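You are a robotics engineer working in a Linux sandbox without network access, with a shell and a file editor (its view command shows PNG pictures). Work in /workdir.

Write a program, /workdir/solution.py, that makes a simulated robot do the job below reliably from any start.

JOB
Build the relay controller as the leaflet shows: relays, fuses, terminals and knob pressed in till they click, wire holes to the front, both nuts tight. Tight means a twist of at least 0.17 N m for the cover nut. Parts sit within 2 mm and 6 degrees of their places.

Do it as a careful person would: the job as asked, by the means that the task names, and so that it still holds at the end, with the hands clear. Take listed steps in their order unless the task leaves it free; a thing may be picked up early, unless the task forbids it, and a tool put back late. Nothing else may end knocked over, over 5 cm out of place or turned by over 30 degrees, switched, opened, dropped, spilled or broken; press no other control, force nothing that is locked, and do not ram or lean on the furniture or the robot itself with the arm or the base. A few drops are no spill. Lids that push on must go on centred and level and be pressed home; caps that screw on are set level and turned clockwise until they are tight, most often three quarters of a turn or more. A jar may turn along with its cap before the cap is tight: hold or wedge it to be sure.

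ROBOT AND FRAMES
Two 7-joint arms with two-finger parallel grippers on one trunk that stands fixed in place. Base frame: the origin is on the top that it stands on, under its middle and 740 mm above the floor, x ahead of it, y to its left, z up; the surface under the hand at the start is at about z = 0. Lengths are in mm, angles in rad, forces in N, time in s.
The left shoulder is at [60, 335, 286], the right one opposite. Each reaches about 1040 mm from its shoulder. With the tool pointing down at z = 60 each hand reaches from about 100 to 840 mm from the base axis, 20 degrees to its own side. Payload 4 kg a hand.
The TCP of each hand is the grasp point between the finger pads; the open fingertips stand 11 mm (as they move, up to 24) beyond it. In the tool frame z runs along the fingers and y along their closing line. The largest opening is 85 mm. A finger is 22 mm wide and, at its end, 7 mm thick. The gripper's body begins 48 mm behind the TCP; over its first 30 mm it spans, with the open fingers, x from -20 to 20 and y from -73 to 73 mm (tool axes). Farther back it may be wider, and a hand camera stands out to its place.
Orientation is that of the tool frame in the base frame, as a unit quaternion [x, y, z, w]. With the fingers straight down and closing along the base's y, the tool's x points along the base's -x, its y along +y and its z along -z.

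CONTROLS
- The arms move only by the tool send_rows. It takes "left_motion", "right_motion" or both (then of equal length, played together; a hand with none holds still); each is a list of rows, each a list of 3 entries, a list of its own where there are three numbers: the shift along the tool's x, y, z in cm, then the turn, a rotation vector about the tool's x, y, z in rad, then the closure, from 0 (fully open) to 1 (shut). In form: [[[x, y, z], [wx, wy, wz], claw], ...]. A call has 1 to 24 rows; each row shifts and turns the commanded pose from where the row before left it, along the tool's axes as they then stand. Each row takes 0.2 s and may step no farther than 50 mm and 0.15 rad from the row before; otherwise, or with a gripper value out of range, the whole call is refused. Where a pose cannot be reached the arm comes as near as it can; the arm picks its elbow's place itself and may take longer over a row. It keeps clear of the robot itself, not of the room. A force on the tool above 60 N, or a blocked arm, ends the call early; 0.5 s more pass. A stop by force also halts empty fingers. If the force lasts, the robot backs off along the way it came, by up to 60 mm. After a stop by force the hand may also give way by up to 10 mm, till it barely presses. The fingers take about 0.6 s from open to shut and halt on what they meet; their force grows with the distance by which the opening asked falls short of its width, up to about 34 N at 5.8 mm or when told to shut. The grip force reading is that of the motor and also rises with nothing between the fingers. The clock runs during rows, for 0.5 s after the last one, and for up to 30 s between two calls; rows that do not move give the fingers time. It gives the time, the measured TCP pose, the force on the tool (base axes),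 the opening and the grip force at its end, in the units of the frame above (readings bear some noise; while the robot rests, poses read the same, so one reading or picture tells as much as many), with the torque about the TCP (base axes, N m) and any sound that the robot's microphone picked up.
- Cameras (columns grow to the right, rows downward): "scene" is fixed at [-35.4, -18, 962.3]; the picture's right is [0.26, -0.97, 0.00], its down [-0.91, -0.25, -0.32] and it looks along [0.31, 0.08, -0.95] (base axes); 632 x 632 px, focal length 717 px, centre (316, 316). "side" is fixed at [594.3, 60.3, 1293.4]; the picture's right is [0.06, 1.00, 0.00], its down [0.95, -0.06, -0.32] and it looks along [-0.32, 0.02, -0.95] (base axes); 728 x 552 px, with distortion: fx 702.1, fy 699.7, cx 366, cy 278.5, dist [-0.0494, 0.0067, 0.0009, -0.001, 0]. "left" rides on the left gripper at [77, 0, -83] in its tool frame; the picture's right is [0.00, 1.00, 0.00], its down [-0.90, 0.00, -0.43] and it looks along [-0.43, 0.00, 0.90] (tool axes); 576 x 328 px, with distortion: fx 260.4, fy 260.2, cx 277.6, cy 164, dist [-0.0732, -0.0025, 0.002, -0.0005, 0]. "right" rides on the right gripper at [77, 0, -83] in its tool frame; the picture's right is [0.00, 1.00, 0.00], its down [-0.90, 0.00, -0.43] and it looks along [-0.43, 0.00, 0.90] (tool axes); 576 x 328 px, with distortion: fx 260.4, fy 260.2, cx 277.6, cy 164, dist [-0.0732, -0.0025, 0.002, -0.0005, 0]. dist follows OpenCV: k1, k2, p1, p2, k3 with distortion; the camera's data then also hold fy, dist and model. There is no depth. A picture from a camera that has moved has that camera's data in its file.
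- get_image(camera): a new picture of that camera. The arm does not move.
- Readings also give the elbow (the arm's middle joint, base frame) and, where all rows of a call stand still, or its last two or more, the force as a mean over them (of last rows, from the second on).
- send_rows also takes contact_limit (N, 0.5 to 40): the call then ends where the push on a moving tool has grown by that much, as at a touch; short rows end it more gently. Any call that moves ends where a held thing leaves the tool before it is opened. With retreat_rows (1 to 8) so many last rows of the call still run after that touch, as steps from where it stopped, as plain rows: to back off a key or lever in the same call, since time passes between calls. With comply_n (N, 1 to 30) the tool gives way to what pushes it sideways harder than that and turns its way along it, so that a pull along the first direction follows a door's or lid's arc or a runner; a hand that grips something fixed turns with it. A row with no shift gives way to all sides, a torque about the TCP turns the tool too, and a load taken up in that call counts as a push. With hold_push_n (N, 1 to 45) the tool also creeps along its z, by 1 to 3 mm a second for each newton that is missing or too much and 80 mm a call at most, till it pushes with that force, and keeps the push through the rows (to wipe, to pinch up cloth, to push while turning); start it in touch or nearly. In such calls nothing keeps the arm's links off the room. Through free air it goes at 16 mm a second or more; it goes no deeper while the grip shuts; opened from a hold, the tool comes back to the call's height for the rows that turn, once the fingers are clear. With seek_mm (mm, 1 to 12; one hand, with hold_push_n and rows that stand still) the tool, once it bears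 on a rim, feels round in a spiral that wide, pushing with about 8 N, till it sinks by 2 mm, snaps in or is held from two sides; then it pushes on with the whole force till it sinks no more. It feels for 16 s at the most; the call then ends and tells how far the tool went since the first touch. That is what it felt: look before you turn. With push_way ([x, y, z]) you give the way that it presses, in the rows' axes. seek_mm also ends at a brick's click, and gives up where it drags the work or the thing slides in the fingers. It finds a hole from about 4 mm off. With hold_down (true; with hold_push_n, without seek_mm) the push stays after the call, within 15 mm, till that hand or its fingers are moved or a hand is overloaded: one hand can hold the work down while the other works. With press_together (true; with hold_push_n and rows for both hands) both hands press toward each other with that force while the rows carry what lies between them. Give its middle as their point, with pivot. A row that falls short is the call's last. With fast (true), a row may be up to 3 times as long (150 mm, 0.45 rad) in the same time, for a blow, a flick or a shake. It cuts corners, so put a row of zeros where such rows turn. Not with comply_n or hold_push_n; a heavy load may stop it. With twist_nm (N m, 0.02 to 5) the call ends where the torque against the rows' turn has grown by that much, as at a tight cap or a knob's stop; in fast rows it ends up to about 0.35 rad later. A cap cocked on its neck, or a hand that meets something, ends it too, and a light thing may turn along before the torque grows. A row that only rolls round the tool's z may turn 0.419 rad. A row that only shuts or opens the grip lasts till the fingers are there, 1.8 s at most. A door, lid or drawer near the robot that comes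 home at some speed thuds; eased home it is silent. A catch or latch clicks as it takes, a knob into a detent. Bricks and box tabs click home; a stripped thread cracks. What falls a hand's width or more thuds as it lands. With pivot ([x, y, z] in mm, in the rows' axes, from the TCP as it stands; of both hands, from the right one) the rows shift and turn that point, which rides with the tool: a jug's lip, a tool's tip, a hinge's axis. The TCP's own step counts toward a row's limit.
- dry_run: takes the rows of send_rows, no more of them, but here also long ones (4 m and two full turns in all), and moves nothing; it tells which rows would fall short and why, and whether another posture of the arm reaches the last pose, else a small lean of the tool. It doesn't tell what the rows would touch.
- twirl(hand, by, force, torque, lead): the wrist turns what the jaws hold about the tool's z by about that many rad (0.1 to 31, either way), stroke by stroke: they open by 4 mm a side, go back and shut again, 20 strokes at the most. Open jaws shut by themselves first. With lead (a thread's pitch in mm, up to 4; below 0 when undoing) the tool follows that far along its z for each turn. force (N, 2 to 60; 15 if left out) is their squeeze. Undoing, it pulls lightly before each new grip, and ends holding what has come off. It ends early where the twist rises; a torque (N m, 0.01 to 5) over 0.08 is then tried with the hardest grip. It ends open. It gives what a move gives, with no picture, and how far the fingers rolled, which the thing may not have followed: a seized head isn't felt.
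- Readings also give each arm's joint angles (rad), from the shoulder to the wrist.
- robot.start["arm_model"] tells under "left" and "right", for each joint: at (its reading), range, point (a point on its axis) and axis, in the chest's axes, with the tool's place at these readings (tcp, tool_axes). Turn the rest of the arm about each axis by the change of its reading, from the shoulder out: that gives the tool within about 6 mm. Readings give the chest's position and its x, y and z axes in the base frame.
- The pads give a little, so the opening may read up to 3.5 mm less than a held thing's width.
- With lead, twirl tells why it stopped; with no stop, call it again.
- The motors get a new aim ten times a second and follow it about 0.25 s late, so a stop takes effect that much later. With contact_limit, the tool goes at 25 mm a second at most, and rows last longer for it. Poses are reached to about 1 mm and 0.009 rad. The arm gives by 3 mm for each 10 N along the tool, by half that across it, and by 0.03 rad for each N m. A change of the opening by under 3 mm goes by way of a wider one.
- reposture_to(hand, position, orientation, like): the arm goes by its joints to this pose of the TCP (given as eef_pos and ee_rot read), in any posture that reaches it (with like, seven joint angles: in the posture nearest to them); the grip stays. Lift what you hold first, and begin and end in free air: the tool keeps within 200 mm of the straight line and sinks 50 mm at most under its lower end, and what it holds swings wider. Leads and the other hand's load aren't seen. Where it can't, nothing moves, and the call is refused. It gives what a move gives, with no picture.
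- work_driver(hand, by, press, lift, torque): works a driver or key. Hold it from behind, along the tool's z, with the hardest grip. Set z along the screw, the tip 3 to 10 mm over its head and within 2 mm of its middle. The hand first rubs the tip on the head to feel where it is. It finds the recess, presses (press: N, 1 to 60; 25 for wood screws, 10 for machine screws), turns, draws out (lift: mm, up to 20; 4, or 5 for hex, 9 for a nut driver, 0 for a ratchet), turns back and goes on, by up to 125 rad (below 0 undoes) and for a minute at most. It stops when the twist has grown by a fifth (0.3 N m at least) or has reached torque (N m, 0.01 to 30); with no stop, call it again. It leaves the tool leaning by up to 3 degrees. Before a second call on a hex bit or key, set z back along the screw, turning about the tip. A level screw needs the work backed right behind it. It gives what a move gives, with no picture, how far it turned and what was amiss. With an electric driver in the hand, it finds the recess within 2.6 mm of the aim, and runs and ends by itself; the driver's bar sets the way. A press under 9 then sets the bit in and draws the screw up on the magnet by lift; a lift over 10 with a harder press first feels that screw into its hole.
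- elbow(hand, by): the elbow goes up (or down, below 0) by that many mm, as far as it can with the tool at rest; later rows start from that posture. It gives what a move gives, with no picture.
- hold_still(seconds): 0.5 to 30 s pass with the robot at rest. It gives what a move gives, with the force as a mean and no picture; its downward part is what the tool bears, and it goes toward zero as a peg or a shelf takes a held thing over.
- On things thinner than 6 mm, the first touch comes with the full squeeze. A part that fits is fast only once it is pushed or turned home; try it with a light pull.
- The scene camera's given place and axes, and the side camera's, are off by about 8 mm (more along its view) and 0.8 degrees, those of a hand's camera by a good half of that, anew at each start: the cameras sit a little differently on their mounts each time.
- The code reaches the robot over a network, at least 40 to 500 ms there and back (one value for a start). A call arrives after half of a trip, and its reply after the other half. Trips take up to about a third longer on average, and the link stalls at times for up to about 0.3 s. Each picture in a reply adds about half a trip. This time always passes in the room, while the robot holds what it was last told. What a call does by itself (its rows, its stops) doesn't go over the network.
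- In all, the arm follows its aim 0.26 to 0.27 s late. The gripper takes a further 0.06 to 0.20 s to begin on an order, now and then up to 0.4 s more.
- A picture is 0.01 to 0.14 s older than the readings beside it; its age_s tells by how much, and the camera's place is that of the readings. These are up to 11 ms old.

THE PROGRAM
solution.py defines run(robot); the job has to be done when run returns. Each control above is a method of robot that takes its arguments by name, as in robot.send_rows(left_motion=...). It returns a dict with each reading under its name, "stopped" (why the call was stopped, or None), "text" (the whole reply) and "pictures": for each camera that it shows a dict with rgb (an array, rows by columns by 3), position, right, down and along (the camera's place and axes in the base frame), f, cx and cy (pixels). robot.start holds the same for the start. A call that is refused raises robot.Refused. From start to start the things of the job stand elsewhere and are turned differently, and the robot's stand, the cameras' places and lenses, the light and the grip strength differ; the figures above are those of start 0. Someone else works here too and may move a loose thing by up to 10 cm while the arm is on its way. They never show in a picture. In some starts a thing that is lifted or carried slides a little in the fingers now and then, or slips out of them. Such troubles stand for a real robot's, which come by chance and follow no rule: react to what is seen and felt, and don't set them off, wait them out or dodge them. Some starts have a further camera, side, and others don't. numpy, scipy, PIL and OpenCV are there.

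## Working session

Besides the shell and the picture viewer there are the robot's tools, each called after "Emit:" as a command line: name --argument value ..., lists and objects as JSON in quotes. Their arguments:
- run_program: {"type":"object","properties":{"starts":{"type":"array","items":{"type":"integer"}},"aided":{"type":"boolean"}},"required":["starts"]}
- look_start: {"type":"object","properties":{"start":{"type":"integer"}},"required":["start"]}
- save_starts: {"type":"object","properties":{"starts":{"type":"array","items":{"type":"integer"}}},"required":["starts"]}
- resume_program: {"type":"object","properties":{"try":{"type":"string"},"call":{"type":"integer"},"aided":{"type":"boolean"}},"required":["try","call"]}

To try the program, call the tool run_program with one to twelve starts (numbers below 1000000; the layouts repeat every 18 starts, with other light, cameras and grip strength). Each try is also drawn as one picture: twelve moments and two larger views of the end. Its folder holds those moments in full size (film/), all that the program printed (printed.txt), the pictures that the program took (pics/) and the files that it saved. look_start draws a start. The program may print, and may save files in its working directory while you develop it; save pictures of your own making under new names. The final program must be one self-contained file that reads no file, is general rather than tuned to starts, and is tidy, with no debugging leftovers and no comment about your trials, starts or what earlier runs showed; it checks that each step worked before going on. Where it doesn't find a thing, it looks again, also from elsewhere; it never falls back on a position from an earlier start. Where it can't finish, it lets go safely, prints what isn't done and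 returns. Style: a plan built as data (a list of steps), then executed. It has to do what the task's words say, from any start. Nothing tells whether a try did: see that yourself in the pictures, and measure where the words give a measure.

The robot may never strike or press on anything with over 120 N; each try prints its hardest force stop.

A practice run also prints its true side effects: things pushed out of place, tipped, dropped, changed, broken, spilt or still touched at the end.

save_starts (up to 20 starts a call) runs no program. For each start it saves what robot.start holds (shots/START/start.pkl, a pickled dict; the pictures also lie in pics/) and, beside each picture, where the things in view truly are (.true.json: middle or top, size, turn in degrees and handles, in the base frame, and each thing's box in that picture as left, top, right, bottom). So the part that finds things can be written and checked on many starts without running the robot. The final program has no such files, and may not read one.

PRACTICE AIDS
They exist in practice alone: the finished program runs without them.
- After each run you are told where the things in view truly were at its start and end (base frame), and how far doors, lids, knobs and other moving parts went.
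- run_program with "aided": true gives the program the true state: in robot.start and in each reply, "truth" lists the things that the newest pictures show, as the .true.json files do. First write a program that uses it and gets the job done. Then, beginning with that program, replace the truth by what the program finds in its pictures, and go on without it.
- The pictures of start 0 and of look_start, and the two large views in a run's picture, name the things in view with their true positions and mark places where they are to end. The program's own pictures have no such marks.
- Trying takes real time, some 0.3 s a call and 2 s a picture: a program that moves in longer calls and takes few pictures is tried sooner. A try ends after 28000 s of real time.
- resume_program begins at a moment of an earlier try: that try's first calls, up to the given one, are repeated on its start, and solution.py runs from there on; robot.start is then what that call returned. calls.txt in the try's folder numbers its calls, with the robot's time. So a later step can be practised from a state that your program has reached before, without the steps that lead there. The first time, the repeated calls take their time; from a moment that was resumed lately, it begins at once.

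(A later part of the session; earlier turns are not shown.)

```bash
cd /workdir && cat src/h_job.py src/i_run.py src/x_debug.py main_dev.py
```

```text
# ---------------------------------------------------------------- looking

IN_HAND = np.array([0.01, 0.2, 0.01, 5, 0.1, 5])
OVERVIEW = ((470, 320), (470, 90), (300, 10), (390, 200))
CLOSER_LOOKS = ((250, 130), (430, 420), (320, 470), (560, 250), (400, -40))


def aimed_at(point, R, distance):
    """The tool pose with this orientation whose camera has the point in its middle, so far away."""
    return frame(point - R @ (distance * MOUNT[:3, 2] + MOUNT[:3, 3]), R)


class Lookout:
    """Keeps the scene up to date with the hand cameras."""

    def __init__(self, hands, scene):
        self.hands, self.scene = hands, scene

    def look_from(self, hand, T):
        hand.go(T)
        return hand.look()

    def looks(self, hand, poses):
        """Pictures from as many of these poses as the arm gets to."""
        heights, views = widened(self.scene.heights(), 8), []
        for T in poses:
            T = shifted(T, max(0, 15 - clearance(heights, T, hand.body())) * Z)
            if hand.strain(T) < np.inf:
                with suppress(Blocked):
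                    views.append(self.look_from(hand, T))
        return views

    def overview(self, hand, spots=OVERVIEW, height=290):
        """Pictures of this hand's half of the table."""
        R = downward(np.pi / 2 * hand.outward, rad(12))
        return self.looks(hand, [frame((x, y * hand.outward, height), R) for x, y in spots])

    def round_the_plate(self, hand, distance):
        return self.looks(hand, [aimed_at(self.scene.plate[:3, 3], downward(rad(yaw) * hand.outward, rad(lean)), distance)
                                 for yaw, lean in ((40, 14), (120, -12), (210, -10), (150, 12), (70, -12), (0, 12))])

    def calibrate(self, hand):
        """Learns how the camera sits on the hand from pictures of the bare plate taken from all round."""
        shape, hand.lens.mount = SHAPES["plate"], MOUNT
        seen = [(view, see_plate(view, shape)) for view in self.round_the_plate(hand, 215)]
        seen = [(view, plate.pose) for view, plate in seen if plate and gap(plate.pose, self.scene.plate)[0] < 35]
        if len(seen) < 4:
            raise Trouble("the plate is not seen from enough sides")
        views, poses = zip(*seen)
        plate = calibrate(hand.lens, views, shape, poses, PLATE_TOP)
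        log("calibrated", hand.side, len(views), ps(plate), support(views, shape, plate), (inv(MOUNT) @ hand.lens.mount)[:3, 3], np.degrees(turn_vector(inv(MOUNT) @ hand.lens.mount)), hand.lens.offset)  # DBG
        if support(views, shape, plate) < 0.7:
            hand.lens.mount = MOUNT
            raise Trouble("the pictures of the plate do not agree")
        self.scene.plate, hand.lens.doubt = plate, 4
        return list(views)

    def find_controller(self, views):
        scene = self.scene
        plate = best_of(see_plate(view, scene.build) for view in views)
        if not plate:
            raise Trouble("the plate is not in sight")
        scene.plate = shifted(plate.pose, (PLATE_TOP - plate.pose[2, 3]) * Z)

    def survey(self, wanted, thorough=False):
        """Finds the controller and the wanted parts afresh; the first time also the ground."""
        scene, views = self.scene, []
        for hand in self.hands:
            views += self.overview(hand) + (self.overview(hand, CLOSER_LOOKS, 220) if thorough else [])
        self.find_controller(views)
        if not scene.mapped:
            for hand in self.hands:
                hand.lens.balance_on([view for view in views if view.lens is hand.lens], scene.plate)
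            scene.map_ground(views)
            close = [view for hand in self.hands[::-1] for view in self.calibrate(hand)]
        else:
            close = self.round_the_plate(self.hands[-1], 200) if thorough else []
            self.measure_controller(close or views)
        before, scene.things = scene.things, []
        for kind in [kind for kind in ("board", "cover") if kind in wanted]:
            scene.things += filter(None, [scene.sight_large(views, kind, [t.pose for t in before if t.kind == kind])])
        if not scene.mapped:
            scene.map_ground(views)
            scene.mapped = True
        for thing in scene.sight(views + close, [kind for kind in SMALL if kind in wanted]):
            if thing.score > 0.6 or len(scene.all_of(thing.kind)) < wanted.count(thing.kind):
                scene.things.append(thing)
        for thing in scene.things: log("seen", thing.kind, "%.2f" % thing.score, thing.middle, ps(thing.pose))  # DBG

    def side_view(self, hand, thing, R):
        """A picture of a thing from beside the pose in which it will be taken."""
        distance = 175 if thing.kind in SMALL else 250
        options = [aimed_at(thing.middle, turn(rad(yaw) * Z) @ turn(rad(roll) * R[:, 0]) @ R, distance)
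                   for yaw, roll in ((60, 0), (-60, 0), (0, 22), (0, -22), (110, 0), (-110, 0))]
        heights, body = widened(self.scene.heights(), 8), hand.body()
        options = [shifted(T, max(0, 15 - clearance(heights, T, body)) * Z) for T in options]
        front = thing.pose[:3, 0] * (thing.kind in WIRE_HOLES)
        return self.look_from(hand, min(options, key=lambda T: hand.strain(T) + T[2, 3] / 100 - 3 * T[:3, 2] @ front))

    def find_again(self, thing, views):
        """Brings a thing's entry up to date with new pictures."""
        scene = self.scene
        scene.things.remove(thing)
        if thing.kind in SMALL:
            seen = scene.sight(views, [thing.kind], thing.middle, 130, 0.75)
            seen = [new for new in seen if not any(overlap(new, other) for other in scene.things)]
            new = max(seen, key=lambda new: new.score - norm(new.middle - thing.middle) / 400, default=None)
        else:
            new = scene.sight_large(views, thing.kind, [thing.pose])
        if not new:
            raise Trouble(f"the {thing.kind} is no longer where it was")
        log("found", new.kind, "%.2f" % new.score, ps(new.pose), "moved", new.middle - thing.middle)  # DBG
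        scene.things.append(new)
        return new

    def measure_controller(self, views, shown=None):
        """Updates the plate's pose; gives that of the frame in which the shown parts fit best."""
        scene = self.scene
        guesses = [scene.plate @ level((0, 0, 0), yaw) for yaw in (-0.03, 0, 0.03)]
        T = fit(views, scene.build, match(views, scene.build, None, guesses, 7)[0][1], LYING)
        log("controller", ps(T), "%.2f" % support(views, scene.build, T))  # DBG
        if support(views, scene.build, T) < 0.45:
            raise Trouble("the controller is not where it was")
        scene.plate = T
        return fit(views, assembly(scene.fitted, shown), T, LYING, (2, 2, 2))

    def measure_load(self, hand, view):
        """Updates how the load sits in the fingers."""
        load, tool = hand.load, view.tool_pose
        views = [view.with_fingers() if load.kind in SMALL else view]
        expected = tool @ load.pose
        pivot = tool @ frame((0, 0, fingertip(hand.width) - 5))
        guesses = [pivot @ frame(R=turn(rad(pitch) * Y)) @ inv(pivot) @ expected for pitch in (0, -5, 5, -10, 10, -18, 18)]
        slack = IN_HAND if load.kind in SMALL else FREE
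        colour = COLOUR_OF[load.kind]
        poses = [expected] + [T for _, T in match(views, load.shape, colour, guesses, 6, tool[:3, [0, 2]].T)[:3]]
        poses = [fit(views, load.shape, T, slack, (3, 3, 2, 2), tool[:3, :3]) for T in poses]
        scores = [score_of(views, load.shape, colour, T) for T in poses]
        best = int(np.argmax(scores + 0.04 * (np.arange(4) == 0)))
        seen = inv(tool) @ poses[best]
        middle = (0, 0, SIZES[load.kind][2] / 2)
        slide, sight = apply(seen, middle) - apply(load.pose, middle), unit(apply(load.pose, middle) - MOUNT[:3, 3])
        log("load", load.kind, np.array(scores), "slide", slide, "across %.2f along %.2f" % (norm(np.cross(slide, sight)), slide @ sight), "turn", np.degrees(turn_vector(seen @ inv(load.pose))))  # DBG
        if load.kind not in SMALL:
            load.pose = seen if scores[best] > 0.4 else load.pose
        elif scores[best] > 0.45 and (norm(np.cross(slide, sight)) > 1.2 or gap(seen, load.pose)[1] > rad(5)):
            load.pose = shifted(seen, -min(4.0, max(0.0, slide @ sight)) * sight)

    def confirm(self, hand, step):
        """Checks in a picture that the part of this step is in its place."""
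        view = hand.look()
        shape, T = SHAPES[step.kind], self.scene.plate @ frame(step.place)
        S = fit([view], shape, T, LYING * (1, 1, step.kind not in ROUND, 1, 1, 1))  # DBG
        log("confirm", step.kind, "%.2f" % score_of([view], shape, COLOUR_OF[step.kind], S), (S - T)[:3, 3], "%.1f" % np.degrees(gap(S, T)[1]))  # DBG


# ---------------------------------------------------------------- the job

ATTEMPTS = 6
NUT_TORQUE, NUT_PITCH = 0.25, 1.0


class Job:
    def __init__(self, robot):
        self.scene = Scene()
        self.hands = left, right = [Hand(robot, side, self.scene) for side in ("left", "right")]
        left.other, right.other = right, left
        self.lookout = Lookout(self.hands, self.scene)
        self.clear_views = []  # of the controller, taken before a large part hides it

    # Taking a part

    def target_site(self, step):
        poses = likenesses(step.kind, self.scene.plate @ frame(step.place))
        return Site(self.scene, step.kind, poses, (3, 2), leeway=9.5 * (step.kind == "spacer"), upright=step.kind == "nut")

    def plan_carry(self, thing, target, hands):
        """The carry that takes a thing to its target or towards it, and whether it gets there."""
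        carry = choose_carry(hands, thing.kind, source_site(self.scene, thing), target)
        if carry or thing.kind not in SMALL:
            return carry, True
        return choose_stopover(self.hands, self.scene, thing, target), False

    def fetch(self, step):
        """Picks up a part for this step in a grip that suits its place; gives the hand that holds it."""
        if not self.scene.all_of(step.kind):
            raise Trouble(f"no {step.kind} is in sight")
        thing = max(self.scene.all_of(step.kind), key=lambda thing: thing.score + 0.1 * thing.pose[2, 2])
        for _ in range(3):
            carry, direct = self.pick_up(thing, self.target_site(step))
            if direct:
                return carry.hand
            thing = self.put_down(carry.hand, carry.leaving)
        raise Trouble(f"the {step.kind} cannot be brought into a good grip")

    def pick_up(self, thing, target):
        """Looks at a thing from close by until it is sure how to take it, and takes it."""
        scene, lookout = self.scene, self.lookout
        carry, direct = self.plan_carry(thing, target, self.hands)
        views = []
        for _ in range(4):
            hand = carry.hand if carry else self.hands[int(thing.middle[1] < 0)]
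            T = carry.taking.pose @ carry.grip.pose if carry else frame(thing.middle, hand.at_ease[:3, :3])
            log("carry", direct, hand.side, carry and "%.2f %s w%.0f c%.2f" % (carry.cost, pt(carry.grip.pose), *carry.grip[1:]), "at", pt(T), "to", carry and pt(carry.leaving.pose @ carry.grip.pose))  # DBG
            hover = shifted(T, (max(solid[:, 2].max() for solid in thing.solids()) + 50 - T[2, 3]) * Z)
            if views and not carry:
                raise Trouble(f"no grip on the {thing.kind} is free")
            if views and gap(hover, hand.pose)[0] < 20 and gap(hover, hand.pose)[1] < 0.4:
                self.take(hand, thing, carry.grip, carry.taking)
                return carry, direct
            hand.claw = 0.0
            if carry and thing.kind not in SMALL:
                R = (carry.leaving.pose @ carry.grip.pose)[:3, :3]
                self.clear_views = [lookout.look_from(hand, aimed_at(scene.plate[:3, 3] + 25 * Z, R, 200))]
            views = [lookout.side_view(hand, thing, T[:3, :3]), lookout.look_from(hand, hover)]
            before, thing = thing, lookout.find_again(thing, views)
            kept = carry and direct and norm(thing.middle - before.middle) < 5 and source_site(scene, thing).stance(hand, carry.grip, T)
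            if kept and kept.cost < carry.taking.cost + 0.6 and gap(kept.pose @ carry.grip.pose, T)[1] < 0.2:
                carry = carry._replace(taking=kept)
            else:
                carry, direct = self.plan_carry(thing, target, self.hands)
        raise Trouble(f"the {thing.kind} does not stay put")

    def take(self, hand, thing, grip, stance):
        T = stance.pose @ grip.pose
        above = shifted(T, (min(14.0, SIZES[thing.kind][2]) + 4) * Z)
        hand.claw, hand.aim = 1 - stance.opening / OPEN, hand.pose
        hand.move(frame((*T[:2, 3], hand.aim[2, 3]), T[:3, :3]))
        free = hand.move(above, 12, contact_limit=8)
        if free:
            hand.settle(above, 0.9)
            free = hand.lower_to(T[2, 3], 6) or hand.pose[2, 3] < T[2, 3] + 1.5
        if free:
            hand.settle(T, 0.9)
            hand.open_to(0)
        if not free or abs(hand.width - grip.width) > 2.5:
            hand.let_go(max(stance.opening, hand.width + 6))
            hand.shun(T)
            raise Trouble(f"the fingers missed the {thing.kind}")
        planned = inv(grip.pose)
        hand.load = Thing(thing.kind, shifted(planned, (inv(hand.pose) @ stance.pose - planned)[:3, 3] * (1, 0, 1)))
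        hand.held_width, hand.origin = hand.width, stance
        self.scene.things.remove(thing)
        hand.shift(25 * Z, 8)
        hand.check_load()

    def put_down(self, hand, stance):
        """Sets the load down at a stance; gives it as a loose thing."""
        load = hand.load
        T = stance.pose @ inv(load.pose)
        self.lookout.measure_load(hand, self.lookout.look_from(hand, shifted(T, 50 * Z)))
        T = shifted(T, (stance.pose - T @ load.pose)[:3, 3])
        hand.move(shifted(T, 12 * Z), 10, contact_limit=4)
        hand.settle(shifted(T, 12 * Z), 0.6)
        hand.lower_to(T[2, 3] - 4, 3, 2)
        hand.let_go(stance.opening)
        self.scene.things.append(Thing(load.kind, stance.pose))
        return self.scene.things[-1]

    # Fitting it

    def approach(self, hand, step):
        """Brings the load to just above its guide, led by a picture of both; gives the tool's final pose and stance."""
        scene, load = self.scene, hand.load
        stance = self.target_site(step).stance(hand, Grip(inv(load.pose), hand.held_width, 0), hand.pose)
        if not stance:
            raise Trouble(f"the {step.kind} cannot be fitted the way it is held")
        goal = inv(scene.plate) @ stance.pose
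        high, rise = max(step.entry + 20, STUD_TOP + 12) - step.place[2], step.entry + 3 - step.place[2]
        view = self.lookout.look_from(hand, shifted(stance.pose @ inv(load.pose), high * Z))
        self.lookout.measure_load(hand, view)
        views = [view.without(solids_of(load.shape, view.tool_pose @ load.pose), 3)] + self.clear_views * (step.kind not in SMALL)
        base = self.lookout.measure_controller(views, ("board",) if step.action == "click in" else ("plate",))
        log("base", ps(base))  # DBG
        T = base @ goal @ inv(load.pose)
        hand.move(shifted(T, high * Z))
        if not hand.move(shifted(T, rise * Z), 10, contact_limit=5):
            hand.move(shifted(T, high * Z))
            raise Trouble(f"the {step.kind} has met something on its way down")
        hand.settle(shifted(T, rise * Z), 0.5, apply(load.pose, [(0, 0, 0)] if step.kind in SMALL else [(*stud, 0) for stud in STUDS]))
        hand.check_load()
        return T, stance

    def above(self, hand, T):
        """How far the tool is above a pose."""
        log("  short of the seat by", (hand.pose - T)[:3, 3], "turned", np.degrees(turn_vector(hand.pose @ inv(T))))  # DBG
        hand.check_load()
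        return (hand.pose - T)[2, 3]

    def slip_on(self, hand, T, stance):
        for _ in range(2):
            hand.lower_to(T[2, 3] + stance.lift + 0.5, 4)
            if self.above(hand, T) < max(stance.lift + 2, 12):
                return True
            hand.push(8, seek_mm=4)
        return False

    def lower_over_studs(self, hand, T, stance):
        for _ in range(4):
            hand.lower_to(T[2, 3] - 2, 5)
            if self.above(hand, T) < 1.5:
                return True
            hand.push(9, seek_mm=3)
        return False

    def click_in(self, hand, T, stance):
        hand.sounds = ""
        hand.lower_to(T[2, 3] - 3, 4, 3)
        for force, seek in ((18, {"seek_mm": 3}), (28, {})):
            if self.above(hand, T) < 9 and "snap" not in hand.sounds:
                hand.push(force, **seek)
        return self.above(hand, T) < 3 and "snap" in hand.sounds

    def screw_on(self, hand, T, stance):
        hand.lower_to(T[2, 3] - 3, 3, 3)
        self.above(hand, T)
        hand.push(5, seek_mm=2)
        self.above(hand, T)
        for _ in range(8):
            hand.command("twirl", hand=hand.side, by=12, force=20, torque=NUT_TORQUE, lead=NUT_PITCH)
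            self.above(hand, T)
            hand.look()
            if "twist" in hand.reading["text"]:
                break
        return True

    def carry_out(self, step):
        hand = self.fetch(step)
        fit_it = getattr(self, step.action.replace(" ", "_"))
        for _ in range(3):
            T, stance = self.approach(hand, step)
            if fit_it(hand, T, stance):
                hand.let_go(stance.opening)
                self.lookout.confirm(hand, step)
                self.scene.fitted += ((step.kind, step.place),)
                return
            hand.aim = hand.pose
            hand.shift((step.entry + 10 - step.place[2] - self.above(hand, T)) * Z, 5)
        hand.shun(T)
        raise Trouble(f"the {step.kind} does not go into its place")

    def free_hands(self):
        """Puts back what a hand still holds."""
        for hand in self.hands:
            if hand.load:
                with suppress(Trouble):
                    self.put_down(hand, hand.origin)
            if hand.load:
                hand.aim = hand.pose
                hand.lower_to(0, 3, 10)
                hand.let_go(hand.held_width + 8)

    def complete(self, step, wanted):
        """Tries a step until it is done, looking at the table afresh after each trouble."""
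        for attempt in range(ATTEMPTS):
            try:
                if attempt or not self.scene.mapped:
                    self.lookout.survey(wanted, attempt > 1)
                self.carry_out(step)
                return True
            except Trouble as trouble:
                print(f"{step.action} {step.kind}: {trouble}")
                log("TROUBLE", step.kind, trouble)  # DBG
                self.free_hands()
        return False

    def withdraw(self):
        for hand in sorted(self.hands, key=lambda hand: hand.pose[2, 3]):
            with suppress(Trouble):
                hand.park()


def run(robot):
    job = Job(robot)
    left = list(PLAN)
    while left and job.complete(left[0], [step.kind for step in left]):
        left.pop(0)
    job.withdraw()
    if left:
        print("Not done:", ", ".join(f"{step.action} {step.kind}" for step in left))
    else:
        print("The relay controller is built.")


import pickle, time
np.set_printoptions(precision=2, suppress=True, linewidth=200)
LOGF, PICS, NCALL, T0 = [], [], [0], time.time()
def log(*a):
    if not LOGF: LOGF.append(open('log.txt', 'w'))
    print(*a, file=LOGF[0], flush=True)
def ps(T): return '(%.2f %.2f %.2f | yaw %.1f tilt %.1f)' % (*T[:3, 3], np.degrees(yaw_of(T)), np.degrees(tilt_of(T)))
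def pt(T): return '(%.1f %.1f %.1f | yaw %.1f tilt %.1f)' % (*T[:3, 3], np.degrees(yaw_of(T[:3, :3] @ downward(0).T)), 180 - np.degrees(tilt_of(T)))
def extra(r):
    return ' / '.join(x for x in r['text'].split('\n') if x and not x.startswith(('t:', 'left_', 'right_', 'chest', 'left joints', 'right joints')))
def sent(h, control, a):
    NCALL[0] += 1
    e = extra(h.reading).replace('; the commanded pose is now the measured one', '').replace("; the commanded pose now lies on the row's line, as far along as the tool got", '').replace('the force on the tool changed by as much as was asked', 'TOUCH')
    o = ' '.join('%s=%s' % kv for kv in a.items() if kv[0] in ('contact_limit', 'hold_push_n', 'seek_mm', 'by', 'twist_nm')).replace('contact_limit', 'cl').replace('hold_push_n', 'push')
    log('   #%d %s t%.0f %s %s' % (NCALL[0], h.side[0], h.reading['t'], 'n%d' % len(a[h.side + '_motion']) if control == 'send_rows' else control, pt(h.pose)), 'F', h.read('contact_force'), *(['M', h.read('moment')] if control == 'twirl' or 'twist_nm' in a else []), 'w%.1f' % h.width, o, e[:400])
def keep(h, view):
    NCALL[0] += 1
    view.n = len(PICS)
    PICS.append(dict(side=h.side, rgb=cv2.imencode('.png', view.rgb.astype(np.uint8))[1], fitted=h.scene.fitted, tool=view.tool, focal=view.focal, centre=view.centre, warp=view.warp, opening=view.opening,
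                     mount=h.lens.mount, offset=h.lens.offset, balance=h.lens.balance, load=h.load and (h.load.kind, h.load.pose), q=h.read('joint angles'),
                     things=[(t.kind, t.pose) for t in h.scene.things], plate=h.scene.plate))
    log('   #%d %s PIC %d' % (NCALL[0], h.side[0], view.n))
def dump(job):
    for p in PICS:
        if p['rgb'].ndim == 3: p['rgb'] = cv2.imencode('.png', p['rgb'])[1]
    pickle.dump(dict(pics=PICS, lenses={h.side: vars(h.lens) for h in job.hands}, ground=job.scene.ground.astype(np.float16)), open('pics.pkl', 'wb'))
import zlib, base64, traceback
def save_state(job, i):
    S = job.scene
    d = dict(i=i, ground=S.ground.astype(np.float16), things=[(t.kind, t.pose, t.score) for t in S.things], plate=S.plate, fitted=S.fitted,
             hands=[dict(lens=vars(h.lens), offsets=h.offsets, claw=h.claw, parked=h.parked, aim=h.aim) for h in job.hands])
    open('state_%02d.b64' % i, 'wb').write(base64.b64encode(zlib.compress(pickle.dumps(d))))
    log('STATE', i, 'call', NCALL[0], 'real %.0f' % (time.time() - T0))
def load_state(job, text):
    d = pickle.loads(zlib.decompress(base64.b64decode(text))); S = job.scene
    S.ground, S.things, S.plate = d['ground'].astype(np.float32), [Thing(*t) for t in d['things']], d['plate']
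    S.mapped = True; S.fitted = tuple((s.kind, s.place) for s in PLAN[:d['i']])
    for h, e in zip(job.hands, d['hands']):
        vars(h.lens).update(e.pop('lens')); vars(h).update(e)
    return d['i']

STATE = None
STOP = 99

def run(robot):
    job = Job(robot)
    try:
        first = load_state(job, STATE) if STATE else 0
        for i, step in list(enumerate(PLAN))[first:STOP]:
            if i: save_state(job, i)
            log('=====', i, step.kind, step.place)
            if not job.complete(step, [s.kind for s in PLAN[i:]]):
                log('GIVEN UP', i); print('Not done from', i); break
        else: log('ALL DONE')
        job.withdraw()
    except Exception:
        log(traceback.format_exc())
    dump(job)
```

```bash
cd /workdir && cat lib.py ed.py res.sh summ.py loadpics.py survey_off.py; ls runs | tr '\n' ' '
```

```text
import os,glob,pickle,sys
os.environ['OMP_NUM_THREADS']='1';os.environ['OPENBLAS_NUM_THREADS']='1'
for f in sorted(glob.glob('/workdir/src/[a-t]_*.py')): exec(compile(open(f).read(),f,'exec'))
from mont import mont
from truth_tab import truth
cv2.setNumThreads(1)
np.set_printoptions(precision=2,suppress=True,linewidth=200)
def draw(v,items,scale=3,around=None,half=50):
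    im=cv2.resize(v.rgb.astype(np.uint8),None,fx=scale,fy=scale,interpolation=cv2.INTER_CUBIC)
    for sh,T in items:
        if isinstance(sh,str): sh=SHAPES[sh]
        for p in v.edges_of(sh,T)[1]: cv2.circle(im,tuple(np.round(((p+.5)*scale-.5)*16).astype(int).tolist()),12,(255,255,0),-1,cv2.LINE_AA,4)
    if around is not None:
        u,w=(v.project(np.array(around,float))*scale).astype(int);h=half*scale
        im=np.pad(im,((h,h),(h,h),(0,0)));u=np.clip(u,0,576*scale);w=np.clip(w,0,328*scale);im=im[w:w+2*h,u:u+2*h]
    return np.ascontiguousarray(im)
def oldviews(run):
    L=pickle.load(open(f'/workdir/runs/{run}/log.pkl','rb'));lens={'left':Lens(),'right':Lens()};V=[]
    for e in L:
        if e[0]=='truth': continue
        tag,sd,r,last=e
        v=View(r['pictures'][sd],lens[sd],last[sd+'_grip_width']);v.side=sd;v.tag=tag;v.last=last;V.append(v)
    return V,lens
def ps(T): return '(%.2f %.2f %.2f | yaw %.1f tilt %.1f)'%(*T[:3,3],np.degrees(yaw_of(T)),np.degrees(tilt_of(T)))
def load(run):
    d=pickle.load(open(sorted(glob.glob(f'/workdir/runs/{run}*/pics.pkl'))[0],'rb'));lens={}
    for sd,L in d['lenses'].items(): lens[sd]=Lens();vars(lens[sd]).update(L)
    class Lazy(dict):
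        def __missing__(s,i):
            p=d['pics'][i];C=p['tool']@MOUNT
            v=View(dict(rgb=cv2.imdecode(p['rgb'],1),position=C[:3,3],right=C[:3,0],down=C[:3,1],along=C[:3,2],f=p['focal'][0],fy=p['focal'][1],cx=p['centre'][0],cy=p['centre'][1],dist=p['warp']),lens[p['side']],p['opening'])
            v.side=p['side'];v.p=p;v.n=i;s[i]=v;return v
    V=Lazy();V.n=len(d['pics']);V.ground=d['ground'].astype(np.float32)
    return V
import zlib,base64,time
def pt(T): return '(%.1f %.1f %.1f | yaw %.1f tilt %.1f)' % (*T[:3, 3], np.degrees(yaw_of(T[:3, :3] @ downward(0).T)), 180 - np.degrees(tilt_of(T)))
class FakeRobot: start=pickle.load(open('/workdir/shots/0/start.pkl','rb'))
def log(*a): print(*a)
def state(run,i=0,step=None):
    job=Job(FakeRobot);d=pickle.loads(zlib.decompress(base64.b64decode(open(sorted(glob.glob(f'/workdir/runs/{run}*/state_{i:02d}.b64'))[0]).read())));S=job.scene
    S.ground,S.things,S.plate=d['ground'].astype(np.float32),[Thing(*t) for t in d['things']],d['plate']
    S.mapped=True;S.fitted=tuple((s.kind,s.place) for s in PLAN[:i if step is None else step])
    return job
def sub(f,a,b,n=1):
    f='/workdir/src/'+f if '/' not in f else f
    s=open(f).read();assert a in s,(f,a);open(f,'w').write(s.replace(a,b) if n==0 else s.replace(a,b,n))
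def cut(f,a,b,new):
    f='/workdir/src/'+f if '/' not in f else f
    s=open(f).read();i=s.index(a);j=s.index(b,i) if b else len(s);open(f,'w').write(s[:i]+new+s[j:])
#!/bin/bash
# res.sh RUN STEP [STOP]  -> builds a resuming solution.py, prints the call number
cd /workdir; d=$(ls -d runs/$1* | head -1)
python3 - <<PY
s=open('/workdir/main_dev.py').read().replace('STATE = None','STATE = %r'%open('$d/state_%02d.b64'%$2).read()).replace('STOP = 99','STOP = ${3:-99}')
open('/tmp/main_r.py','w').write(s)
PY
./build.sh /tmp/main_r.py; grep "^STATE $2 " $d/log.txt
# per-step summary of dev logs:  summ.py RUNPREFIX kind
import sys,glob,re
pre,kind=sys.argv[1],sys.argv[2]
for f in sorted(glob.glob(f'runs/{pre}*/log.txt')):
    for blk in open(f).read().split('=====')[1:]:
        L=blk.split('\n')
        if kind not in L[0]: continue
        o=f.split('start')[1].split('/')[0]+' s'+L[0].split()[0]
        for l in L:
            if l.startswith('carry'): c=l
            if l.startswith('found'): o+=' F'+re.search(r' (\d\.\d\d) ',l).group(1)
            if l.startswith('load'):
                m=re.search(r'tilt ([\d.]+)\) (w\d+)',c);s=re.search(r'\[(.*?)\]',l).group(1).split()
                o+=' | %s %s L%s %s s%.2f a%s l%s t%.0f'%(c.split()[2][0],'' if 'True' in c else 'via',m and m.group(1)[:-2],m and m.group(2),max(map(float,s)),re.search(r'across (\S+)',l).group(1),re.search(r'along (\S+)',l).group(1),float(re.search(r'turn \[(.*?)\]',l).group(1).split()[1]))
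            if 'short of' in l:
                v=' (%.1f %.1f %.1f)'%tuple(map(float,re.search(r'\[(.*?)\]',l).group(1).split()))
                if not o.endswith(v): o+=v
            if 'push=' in l: o+=' P'+re.search(r'push=(\d+)',l).group(1)
            if 'twirl' in l: o+=' T'
            if 'heard' in l: o+=' '+re.search(r'heard: ([^/]*)',l).group(1).strip().upper()
            if l.startswith('confirm'): o+=' C'+re.search(r' (\d\.\d\d) ',l).group(1)
            if l.startswith('TROUBLE'): o+=' !!'+l[8:50]
        print(o[:420])
from lib import *
import re
def loadpics(run):
    out=[]
    for blk in open(glob.glob(f'/workdir/runs/{run}*/log.txt')[0]).read().split('=====')[1:]:
        step=int(blk.split()[0])
        for l in blk.split('\n'):
            m=re.search(r'PIC (\d+)',l)
            if m: n=int(m.group(1))
            if l.startswith('load'): out.append((step,n,l))
    return out
if __name__=='__main__':
    ims=[]
    for a in sys.argv[1:]:
        s,st,*k=a.split(':');run=s if '_' in s else '016_start'+s;V=load(run)
        step,n,l=[e for e in loadpics(run) if e[0]==int(st)][int(k[0]) if k else 0]
        v=V[n];kind,P=v.p['load'];T=v.tool_pose@P;print(a,n,l)
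        c=apply(T,(0,0,SIZES[kind][2]/2))
        im=draw(v.with_fingers(),[(kind,T)],2,c,62);cv2.putText(im,a,(3,14),0,.5,(0,255,0));ims.append(im)
    mont(ims,'tmp/a.png',5,1)
# offline replay of the first survey
from lib import *
import lib
from multiprocessing import Pool
NAMES={'controller board':'board','controller cover':'cover','cover nut':'nut','plug-in relay':'relay'}
def f(run):
    V=load(run);job=Job(FakeRobot);out=[];lib.log=lambda *a:out.append(' '.join(map(str,a))) if a[0]=='slab' else None
    for h,i in zip(job.hands,(0,4)): h.lens=V[i].lens;h.lens.mount=MOUNT;h.lens.balance=np.ones(3,np.float32);h.lens.doubt=14
    q=[[V[i] for i in r] for r in (range(4),range(4,8),range(8,14),range(14,20))]
    job.lookout.looks=lambda h,p:q.pop(0);t=time.time()
    try: job.lookout.survey([s.kind for s in PLAN])
    except Trouble as e: return run+str(e)
    T=[(NAMES.get(t['name'],t['name']),t) for t in truth(int(run.split('start')[1])%18)];o=run+' %.0fs mat %d'%(time.time()-t,(job.scene.ground==8).sum())
    for th in job.scene.things:
        c=[t for n,t in T if n==th.kind and norm((np.array(t['centre'])-th.middle)[:2])<(12 if th.kind=='board' else 3)]
        if c:
            T=[e for e in T if e[1] is not c[0]];tl=np.degrees(tilt_of(th.pose))
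            bad=abs(min(tl,180-tl)-min(c[0]['tilt'],180-c[0]['tilt']))>4 or (th.kind in WIRE_HOLES and tl<5 and abs(np.degrees(yaw_of(th.pose)))>15) or tl>100
            if bad or th.score<0.55: o+='\n   %s %s %.2f %s'%('WRONG' if bad else 'weak',th.kind,th.score,ps(th.pose))
        else: o+='\n   extra %s %.2f %s'%(th.kind,th.score,ps(th.pose))
    for n,t in T: o+='\n   MISSED %s %s'%(n,t['centre'])
    return o+'\n  '+'\n  '.join(out)
if __name__=='__main__':
    for o in Pool(2).imap(f,sys.argv[1:]): print(o,flush=True)
002_start4 003_start0 004_start15 005_start4 005_start5 006_start18 006_start19 006_start20 006_start21 006_start22 006_start23 006_start24 006_start25 006_start26 007_start0 008_start7 009_start7 010_start0 011_start0 012_start36 012_start40 013_start37 014_start38 014_start39 014_start41 014_start42 014_start43 014_start44 014_start45 014_start46 015_start37 016_start54 016_start55 016_start57 016_start58 016_start59 016_start65 016_start66 016_start67 016_start68 016_start69 016_start70 016_start71 017_start0 017_start5 
```

```bash
cd /workdir && for s in 55 57 70; do grep -E '^STATE' runs/016_start$s/log.txt | awk '{printf "%s:%s/%s ", $2,$4,$6}'; grep -E '^   #' runs/016_start$s/log.txt | tail -1 | cut -c1-60; done; grep -B14 -A1 'slipped' runs/016_start54/log.txt | cut -c1-220 | head -40; grep -B8 -A1 'slipped' runs/016_start58/log.txt | cut -c1-220 | head -24; ls runs/016_start54; cat runs/016_start54/printed.txt | head -20
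```

```text
1:65/858 2:85/912 3:107/984 4:132/1054 5:157/1135 6:179/1264 7:203/1396 8:222/1525 9:246/1640 10:266/1726 11:296/1927 12:326/2146 13:348/2306 14:373/2440 15:399/3060 16:429/3696    #452 r t1466 n19 (328.0 -597.9 301.7 | yaw -90.4 tilt 0.1
1:66/811 2:83/854 3:104/894 4:126/949 5:152/1038 6:174/1163 7:196/1272 8:219/1379 9:242/1481 10:263/1576 11:287/1704 12:309/1806 13:331/1929 14:352/1984 15:383/2613 16:414/3284    #445 r t1262 n19 (329.7 -599.8 299.5 | yaw -90.2 tilt 0.1
1:66/844 2:88/908 3:111/979 4:165/1179 5:185/1256 6:207/1386 7:227/1541 8:248/1653 9:266/1737 10:286/1829 11:306/1956 12:328/2137 13:347/2312 14:372/2537 15:405/3144 16:432/3803    #460 l t1459 n16 (327.2 599.8 298.6 | yaw 90.2 tilt 0.0) 
carry True left 0.76 (-0.0 0.0 30.6 | yaw 0.0 tilt 0.0) w24 c0.00 at (240.0 37.2 38.6 | yaw 45.0 tilt 0.0) to (329.5 138.5 104.4 | yaw 43.5 tilt 0.0)
   #410 l t1044 n16 (241.9 35.7 88.7 | yaw -14.9 tilt 0.3) F [-0.8 -0.7 -0.6] w85.5  
   #411 l PIC 99
   #412 l t1049 n10 (241.0 36.8 72.3 | yaw 44.8 tilt 0.3) F [0.2 0.5 0.9] w85.5  
   #413 l PIC 100
found nut 0.57 (240.00 36.15 8.00 | yaw -0.0 tilt 0.0) moved [ 0.05 -1.02 -0.  ]
carry True left 0.76 (-0.0 0.0 30.6 | yaw 0.0 tilt 0.0) w24 c0.00 at (240.0 36.2 38.6 | yaw 45.0 tilt 0.0) to (329.5 138.5 104.4 | yaw 43.5 tilt 0.0)
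   #414 l t1052 n1 (239.4 35.9 72.5 | yaw 45.0 tilt 0.5) F [-0.4 -1.   0.2] w34.3  
   #415 l t1053 n2 (239.4 37.3 56.6 | yaw 45.0 tilt 0.5) F [ 0.4 -0.6  0.5] w34.3 cl=8 
   #416 l t1055 n1 (240.4 35.8 57.1 | yaw 45.0 tilt 0.5) F [-0.2  0.5 -0.8] w34.3  
   #417 l t1057 n5 (239.9 35.7 38.0 | yaw 45.0 tilt 0.5) F [ 0.1 -0.1 -0.8] w34.3 cl=6 
   #418 l t1058 n1 (240.0 35.4 38.3 | yaw 45.0 tilt 0.5) F [ 0.6 -0.4  0.4] w24.8  
   #419 l t1060 n4 (240.3 35.7 63.7 | yaw 45.0 tilt 0.5) F [ 0.4 -0.1  0.1] w24.8  
   #420 l t1063 n8 (307.2 115.0 133.6 | yaw 44.0 tilt 0.4) F [-0.1 -0.1 -0.4] w0.2  stopped in row 8 (left hand): the held thing left the tool
TROUBLE nut the nut has slipped out of the fingers
   #421 l t1066 n10 (469.5 319.5 289.7 | yaw 89.8 tilt 11.9) F [-0.5  0.   0.7] w0.2  
found knob 0.66 (350.04 -205.36 14.00 | yaw -0.0 tilt 0.0) moved [ 0.69 -0.79 -0.  ]
carry True left 0.92 (-0.0 0.0 26.9 | yaw 0.0 tilt 0.0) w21 c0.10 at (350.0 -205.4 40.9 | yaw 90.0 tilt 0.0) to (330.0 32.6 102.7 | yaw 90.2 tilt 0.0)
   #764 l t2275 n1 (349.9 -205.3 81.5 | yaw 90.2 tilt 0.2) F [-0.5  0.7 -0.5] w30.9  
   #765 l t2277 n2 (350.2 -205.3 57.7 | yaw 90.2 tilt 0.3) F [0.1 0.  0.6] w30.9 cl=8 
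   #766 l t2278 n5 (349.6 -205.5 40.0 | yaw 90.2 tilt 0.3) F [ 0.3 -0.1 -0.3] w30.9 cl=6 
   #767 l t2280 n1 (349.9 -205.6 41.1 | yaw 90.2 tilt 0.2) F [ 0.4  0.1 -0.6] w21.1  
   #768 l t2282 n4 (350.0 -205.3 66.0 | yaw 90.2 tilt 0.2) F [ 0.3 -1.1 -0.1] w21.1  
   #769 l t2284 n11 (338.4 -59.0 131.8 | yaw 90.2 tilt 0.3) F [-0.7  1.4  1.2] w0.2  stopped in row 9 (left hand): the held thing left the tool
TROUBLE knob the knob has slipped out of the fingers
   #770 l t2288 n13 (468.8 319.6 290.2 | yaw 90.1 tilt 12.2) F [-0.2  0.   0.4] w0.2  
calls.txt
film
film.png
log.txt
pics
pics.pkl
printed.txt
solution.py
state_01.b64
state_02.b64
state_03.b64
state_04.b64
state_05.b64
state_06.b64
state_07.b64
state_08.b64
state_09.b64
state_10.b64
state_11.b64
state_12.b64
state_13.b64
state_14.b64
state_15.b64
slip on spacer: the spacer cannot be fitted the way it is held
screw on nut: the nut has slipped out of the fingers
screw on nut: no nut is in sight
screw on nut: the nut is no longer where it was
screw on nut: no nut is in sight
screw on nut: no nut is in sight
screw on nut: no nut is in sight
screw on nut: no nut is in sight
Not done from 15
```

```bash
cd /workdir && awk '/===== 15/,/===== 16/' runs/016_start55/log.txt | cut -c1-330; awk '/===== 5 /,/===== 6 /' runs/016_start55/log.txt | cut -c1-250
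```

```text
===== 15 nut (0, -68, 58.0)
carry True right 0.51 (-0.0 0.0 30.6 | yaw 0.0 tilt 0.0) w24 c0.00 at (240.0 36.5 38.6 | yaw -135.0 tilt 0.0) to (329.6 0.9 104.3 | yaw -135.2 tilt 0.0)
   #400 l t1178 n15 (330.8 600.1 299.6 | yaw 90.2 tilt 0.2) F [0.3 0.  0.4] w30.5  
   #401 r t1183 n19 (239.1 34.9 90.0 | yaw -75.0 tilt 0.3) F [ 0.2 -0.1  0.1] w84.6  
   #402 r PIC 94
   #403 r t1187 n10 (240.5 36.5 71.5 | yaw -134.7 tilt 0.3) F [ 0.6  1.5 -0.7] w84.6  
   #404 r PIC 95
found nut 0.55 (240.53 36.40 8.00 | yaw -0.0 tilt 0.0) moved [ 0.58 -0.11 -0.  ]
carry True right 0.51 (-0.0 0.0 30.6 | yaw 0.0 tilt 0.0) w24 c0.00 at (240.5 36.4 38.6 | yaw -135.0 tilt 0.0) to (329.6 0.9 104.3 | yaw -135.2 tilt 0.0)
   #405 r t1190 n1 (240.6 36.5 71.7 | yaw -135.1 tilt 0.3) F [0.3 0.  0.1] w34.4  
   #406 r t1192 n2 (241.0 36.4 56.3 | yaw -135.1 tilt 0.3) F [ 1.1 -0.4 -0.8] w34.4 cl=8 
   #407 r t1194 n5 (241.3 37.3 39.2 | yaw -135.1 tilt 0.3) F [-0.9 -0.1  0. ] w34.4 cl=6 
   #408 r t1196 n1 (240.7 36.5 39.5 | yaw -135.1 tilt 0.3) F [-0.1  0.   0.1] w34.4  
   #409 r t1197 n1 (240.8 36.1 38.3 | yaw -135.1 tilt 0.3) F [ 0.1 -0.2  0.6] w24.8  
   #410 r t1199 n4 (241.3 36.1 63.4 | yaw -135.1 tilt 0.3) F [ 0.4  0.1 -0.3] w24.8  
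   #411 r t1202 n7 (328.0 0.4 134.6 | yaw -135.3 tilt 0.4) F [ 0.  -0.2 -0.5] w24.8  
   #412 r PIC 96
load nut [0.44 0.4  0.37 0.38] slide [-1.2   0.04  1.3 ] across 0.21 along 1.75 turn [ 0.24 -0.88  0.  ]
controller (331.39 70.22 15.78 | yaw -0.9 tilt 0.0) 0.71
base (331.01 70.56 15.78 | yaw -0.7 tilt 0.0)
   #413 r t1204 n1 (329.1 2.3 135.4 | yaw -136.0 tilt 0.4) F [-0.7 -0.2 -0.9] w24.8  
   #414 r t1206 n2 (328.6 2.0 118.8 | yaw -135.8 tilt 0.4) F [ 0.2 -0.1 -0.4] w24.8 cl=5 
   #415 r t1207 n1 (330.4 2.6 117.0 | yaw -136.0 tilt 0.4) F [ 0.2  0.5 -0.3] w24.8  
   #416 r t1209 n1 (329.9 2.5 118.2 | yaw -135.8 tilt 0.4) F [-0.3  0.1  0. ] w24.8  
   #417 r t1210 n6 (330.3 2.9 110.4 | yaw -135.8 tilt 0.4) F [ 0.1  1.  -0.9] w24.6 cl=3 stopped in row 4 (right hand): TOUCH
  short of the seat by [0.2  0.36 6.32] turned [-0.28 -0.24 -0.1 ]
   #418 r t1225 n5 (330.0 2.8 109.9 | yaw -136.7 tilt 0.8) F [0.9 0.4 0.8] w24.1 push=5 seek_mm=2 the right tool went since the first touch: [-0.2, -0.3, -0.7] / stopped in row 5 (right hand): it sank and bears again, or is held from two sides
  short of the seat by [-0.1   0.26  5.82] turned [ 0.3  -0.74 -0.93]
   #419 r t1275 twirl (329.7 2.8 108.3 | yaw 75.9 tilt 1.1) F [ 0.   0.5 -0.8] M [-0.01  0.01  0.01] w37.1 by=12 fingers rolled: 12.008 / strokes: 5
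  short of the seat by [-0.4   0.26  4.22] turned [   1.26   -0.65 -148.38]
   #420 r PIC 97
   #421 r t1335 twirl (328.9 2.7 106.4 | yaw 108.6 tilt 1.6) F [ 0.8  0.8 -0.2] M [0.03 0.01 0.  ] w36.1 by=12 fingers rolled: 12.008 / strokes: 5
  short of the seat by [-1.2   0.16  2.32] turned [   1.86   -0.57 -115.6 ]
   #422 r PIC 98
   #423 r t1395 twirl (328.7 2.2 105.3 | yaw 140.7 tilt 1.9) F [-0.8 -0.2  0.4] M [0.03 0.01 0.01] w37.2 by=12 fingers rolled: 12.008 / strokes: 6
  short of the seat by [-1.4  -0.34  1.22] turned [  1.84  -0.87 -83.51]
   #424 r PIC 99
   #425 r t1412 twirl (328.9 1.7 105.2 | yaw 93.2 tilt 1.9) F [-0.2 -0.5 -0.6] M [0.   0.05 0.  ] w36.6 by=12 fingers rolled: 1.641 / strokes: 3 / stopped: the twist at the wrist rose to the torque asked for
  short of the seat by [-1.2  -0.84  1.12] turned [   2.41    0.2  -131.08]
   #426 r PIC 100
   #427 r t1415 n1 (328.8 1.5 105.4 | yaw 93.2 tilt 1.9) F [-0.1  0.   0.1] w30.8  
   #428 r t1417 n4 (329.0 1.7 150.9 | yaw 93.2 tilt 1.9) F [ 0.5 -0.4  0.3] w30.8  
   #429 r PIC 101
confirm nut 0.52 [-1.03  0.19  0.  ] 0.0
STATE 16 call 429 real 3696
===== 16 knob (0, -38, 60.0)
===== 5 relay (0, -9, 19.4)
carry True right 0.57 (-0.0 -0.0 44.4 | yaw 90.0 tilt 0.0) w16 c0.00 at (408.8 -204.6 58.4 | yaw -81.7 tilt 0.0) to (329.2 61.1 79.6 | yaw -90.8 tilt 0.0)
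   #158 r t380 n17 (436.6 -202.4 99.4 | yaw -81.7 tilt 21.9) F [-0.4  0.3  0.2] w85.3  
   #159 r PIC 41
   #160 r t383 n5 (409.4 -203.5 93.0 | yaw -81.7 tilt 0.5) F [ 0.2  1.5 -0.1] w85.3  
   #161 r PIC 42
found relay 0.71 (410.06 -204.62 14.00 | yaw 0.1 tilt 0.0) moved [ 1.23  0.   -0.  ]
carry True right 0.57 (-0.0 -0.0 44.4 | yaw 90.0 tilt 0.0) w16 c0.00 at (410.1 -204.6 58.4 | yaw -89.9 tilt 0.0) to (329.2 61.1 79.6 | yaw -90.8 tilt 0.0)
   #162 r t387 n2 (409.8 -204.5 92.8 | yaw -89.7 tilt 0.5) F [ 0.4 -1.3  0. ] w26.5  
   #163 r t388 n2 (410.6 -204.8 76.3 | yaw -89.7 tilt 0.5) F [ 0.6 -0.1  1. ] w26.5 cl=8 
   #164 r t390 n5 (409.8 -204.7 59.4 | yaw -89.7 tilt 0.5) F [ 0.1 -0.5 -0.8] w26.5 cl=6 
   #165 r t392 n1 (410.0 -204.6 59.6 | yaw -89.7 tilt 0.5) F [ 0.3 -0.3 -0.3] w16.1  
   #166 r t395 n4 (410.4 -205.6 83.8 | yaw -89.8 tilt 0.5) F [-0.4 -0.4  0.7] w16.1  
   #167 r t399 n12 (329.2 60.4 141.6 | yaw -90.6 tilt 0.3) F [ 0.5  0.6 -0.4] w16.1  
   #168 r PIC 43
load relay [0.8  0.73 0.64 0.68] slide [-2.78  0.17  4.1 ] across 0.17 along 4.96 turn [ 0.4  -0.27  0.64]
controller (329.77 69.89 15.79 | yaw -0.6 tilt 0.0) 0.82
base (329.62 69.99 15.79 | yaw -0.6 tilt 0.0)
   #169 r t401 n1 (330.4 60.5 141.2 | yaw -90.8 tilt 0.3) F [-0.3  0.5 -0.9] w16.1  
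   #170 r t404 n6 (329.0 62.0 90.0 | yaw -90.6 tilt 0.3) F [-0.7 -0.3  0.5] w16.1 cl=5 
   #171 r t405 n1 (329.9 61.6 91.5 | yaw -90.8 tilt 0.3) F [-0.2 -0.2  0.3] w16.1  
   #172 r t407 n1 (330.1 59.9 91.4 | yaw -90.6 tilt 0.3) F [-0.5 -0.4  0.1] w16.1  
   #173 r t408 n1 (330.1 60.0 91.4 | yaw -90.6 tilt 0.3) F [-0.4 -0.9 -0.5] w16.1  
   #174 r t409 n1 (329.4 60.7 91.0 | yaw -90.6 tilt 0.3) F [-0.2  0.3 -0.2] w16.1  
   #175 r t411 n5 (329.9 60.6 86.2 | yaw -90.6 tilt 0.3) F [ 0.8 -0.4 -0.1] w16.1 cl=4 stopped in row 4 (right hand): TOUCH
  short of the seat by [ 0.37 -0.22  5.41] turned [ 0.08  0.24 -0.07]
   #176 r t423 n5 (330.2 57.5 80.2 | yaw -90.7 tilt 3.7) F [ 0.1 -0.2  1.3] w16.1 push=18 seek_mm=3 the right tool went since the first touch: [0.4, -3.4, -5.4] / heard: snap / stopped in row 5 (right hand): it sank and bears again, or is held from t
  short of the seat by [ 0.67 -3.32 -0.59] turned [ 3.73 -0.02 -0.15]
  short of the seat by [ 0.67 -3.32 -0.59] turned [ 3.73 -0.02 -0.15]
   #177 r t425 n1 (330.3 57.4 80.2 | yaw -90.7 tilt 3.7) F [-0.1  0.  -0.1] w22.5  
   #178 r t427 n4 (330.4 57.1 125.2 | yaw -90.7 tilt 3.7) F [ 0.4  0.4 -0.5] w22.5  
   #179 r PIC 44
confirm relay 0.85 [ 0.55 -1.29 -0.  ] 0.4
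STATE 6 call 179 real 1264
===== 6 relay (0, 18, 19.4)
```

```bash
cd /workdir && awk '/TROUBLE nut the nut has slipped/,0' runs/016_start54/log.txt | grep -vE '^   #[0-9]+ [lr] t' | cut -c1-200 | awk '/PIC/{printf "%s ", $4; next}{print}' | head -50; awk '/===== 14/,/TROUBLE/' runs/016_start69/log.txt | cut -c1-300 | tail -22
```

```text
TROUBLE nut the nut has slipped out of the fingers
101 102 103 104 105 106 107 108 controller (327.74 70.95 15.80 | yaw -1.3 tilt 0.0) 0.67
seen nut 0.68 [222.55 128.92  15.  ] (222.55 128.92 8.00 | yaw -0.0 tilt 0.0)
seen knob 0.59 [ 349.64 -203.81   22.15] (349.64 -203.81 14.00 | yaw -0.0 tilt 0.0)
carry True right 1.07 (-0.0 0.0 30.6 | yaw 0.0 tilt 0.0) w24 c0.00 at (222.5 128.9 38.6 | yaw -90.0 tilt 0.0) to (329.3 138.9 104.4 | yaw -91.3 tilt 0.0)
109 110 found nut 0.53 (222.24 129.21 8.00 | yaw 0.0 tilt 0.0) moved [-0.31  0.29  0.  ]
carry True right 1.07 (-0.0 0.0 30.6 | yaw 0.0 tilt 0.0) w24 c0.00 at (222.2 129.2 38.6 | yaw -90.0 tilt 0.0) to (329.3 138.9 104.4 | yaw -91.3 tilt 0.0)
111 load nut [0.39 0.42 0.39 0.32] slide [ 0.3  -0.06 -0.61] across 0.13 along -0.67 turn [-0.08 -2.71 -0.  ]
controller (327.44 71.06 15.80 | yaw -1.2 tilt 0.0) 0.66
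base (327.57 71.28 15.80 | yaw -1.0 tilt 0.0)
  short of the seat by [ 0.   -0.07  6.2 ] turned [ 0.24 -0.08  0.06]
  short of the seat by [0.3  0.33 5.7 ] turned [-0.08  0.57 -1.89]
  short of the seat by [ 0.5  -1.17  4.  ] turned [  -0.87    0.45 -149.99]
112   short of the seat by [-1.   -0.17  2.6 ] turned [  -0.57    1.17 -118.15]
113   short of the seat by [ 0.3  -0.97  1.5 ] turned [ -0.52   1.79 -85.52]
114   short of the seat by [ 0.4  -0.67  1.5 ] turned [  -1.7     1.24 -172.96]
115 116 confirm nut 0.56 [-0.29  0.3   0.  ] 0.0
STATE 15 call 463 real 3333
===== 15 nut (0, -68, 58.0)
TROUBLE nut no nut is in sight
117 118 119 120 121 122 123 124 controller (328.08 71.83 15.80 | yaw -1.3 tilt 0.0) 0.68
seen knob 0.63 [ 350.29 -203.97   22.15] (350.29 -203.97 14.00 | yaw -0.0 tilt 0.0)
seen nut 0.41 [258.18  15.98  20.  ] (259.51 9.11 20.00 | yaw 101.0 tilt 90.0)
carry False left None at (258.2 16.0 20.0 | yaw 90.0 tilt 0.0) to None
125 126 TROUBLE nut the nut is no longer where it was
127 128 129 130 131 132 133 134 135 136 137 138 139 140 141 142 143 144 145 146 147 148 149 150 controller (327.90 71.32 15.78 | yaw -1.4 tilt 0.0) 0.62
seen knob 0.58 [ 349.49 -204.12   22.15] (349.49 -204.12 14.00 | yaw -0.0 tilt 0.0)
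TROUBLE nut no nut is in sight
151 152 153 154 155 156 157 158 159 160 161 162 163 164 165 166 167 168 169 170 171 172 173 174 controller (327.86 71.33 15.79 | yaw -1.4 tilt 0.0) 0.64
seen knob 0.57 [ 349.2  -204.15   22.15] (349.20 -204.15 14.00 | yaw -0.0 tilt 0.0)
TROUBLE nut no nut is in sight
175 176 177 178 179 180 181 182 183 184 185 186 187 188 189 190 191 192 193 194 195 196 197 198 controller (327.80 71.33 15.78 | yaw -1.4 tilt 0.0) 0.61
seen knob 0.57 [ 349.52 -203.79   22.15] (349.52 -203.79 14.00 | yaw -0.0 tilt 0.0)
TROUBLE nut no nut is in sight
199 200 201 202 203 204 205 206 207 208 209 210 211 212 213 214 215 216 217 218 219 220 221 222 controller (327.79 71.35 15.78 | yaw -1.4 tilt 0.0) 0.64
seen knob 0.54 [ 349.33 -204.22   22.15] (349.33 -204.22 14.00 | yaw -0.0 tilt 0.0)
TROUBLE nut no nut is in sight
GIVEN UP 15
   #389 l t1064 n1 (221.7 -127.4 39.4 | yaw 90.0 tilt 0.2) F [0.9 0.4 0.7] w24.9  
   #390 l t1066 n4 (221.6 -127.2 64.0 | yaw 90.0 tilt 0.2) F [ 0.4 -0.1 -1.1] w24.9  
   #391 l t1068 n8 (330.5 -99.4 134.9 | yaw 89.5 tilt 0.0) F [ 0.2  0.3 -0.6] w24.9  
   #392 l PIC 90
load nut [0.53 0.5  0.42 0.33] slide [-3.26 -0.14  2.85] across 0.99 along 4.22 turn [-0.58 -5.72 -0.05]
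controller (330.47 -30.68 15.79 | yaw -0.2 tilt 0.0) 0.76
base (330.42 -30.73 15.79 | yaw -0.4 tilt 0.0)
   #393 l t1070 n1 (329.3 -97.6 135.3 | yaw 89.4 tilt 5.4) F [-0.3  0.5  0.4] w24.9  
   #394 l t1072 n2 (330.0 -98.5 118.8 | yaw 89.4 tilt 6.0) F [-0.2  0.2 -0.2] w24.9 cl=5 
   #395 l t1073 n1 (330.2 -97.5 118.6 | yaw 89.4 tilt 6.0) F [0.2 1.2 0.3] w24.9  
   #396 l t1075 n1 (329.1 -97.5 119.5 | yaw 89.4 tilt 5.9) F [ 0.1  0.6 -0.1] w24.9  
   #397 l t1076 n1 (329.4 -97.3 118.6 | yaw 89.4 tilt 6.0) F [ 1.3  0.7 -0.6] w24.9  
   #398 l t1078 n6 (329.4 -96.9 118.4 | yaw 89.4 tilt 5.9) F [-0.5  0.  -0.7] w24.9 cl=3 stopped in row 2 (left hand): TOUCH
  short of the seat by [-0.22  0.66 13.6 ] turned [-0.12 -0.09 -0.15]
   #399 l t1081 n5 (329.1 -96.8 111.2 | yaw 89.4 tilt 5.6) F [0.  1.8 0.8] w24.9 push=5 seek_mm=2 the left tool went since the first touch: [-0.3, -0.2, -6.7] / stopped in row 5 (left hand): it sank and bears again, or is held from two sides
  short of the seat by [-0.52  0.76  6.4 ] turned [ 0.13  0.15 -0.16]
   #400 l t1132 twirl (329.2 -96.2 111.7 | yaw -57.8 tilt 5.3) F [-0.2  0.  -1. ] M [0.   0.01 0.01] w36.9 by=12 fingers rolled: 12.008 / strokes: 5
  short of the seat by [-0.42  1.36  6.9 ] turned [   1.3   -14.07 -146.7 ]
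   #401 l PIC 91
   #402 l t1175 twirl (327.8 -95.4 115.4 | yaw 20.3 tilt 5.3) F [0.9 0.2 1. ] M [ 0.03 -0.01  0.01] w0.0 by=12 fingers rolled: 5.952 / strokes: 3 / stopped: the grip shut on nothing
  short of the seat by [-1.82  2.16 10.6 ] turned [  1.01  -6.58 -68.97]
TROUBLE nut the nut has slipped out of the fingers
```

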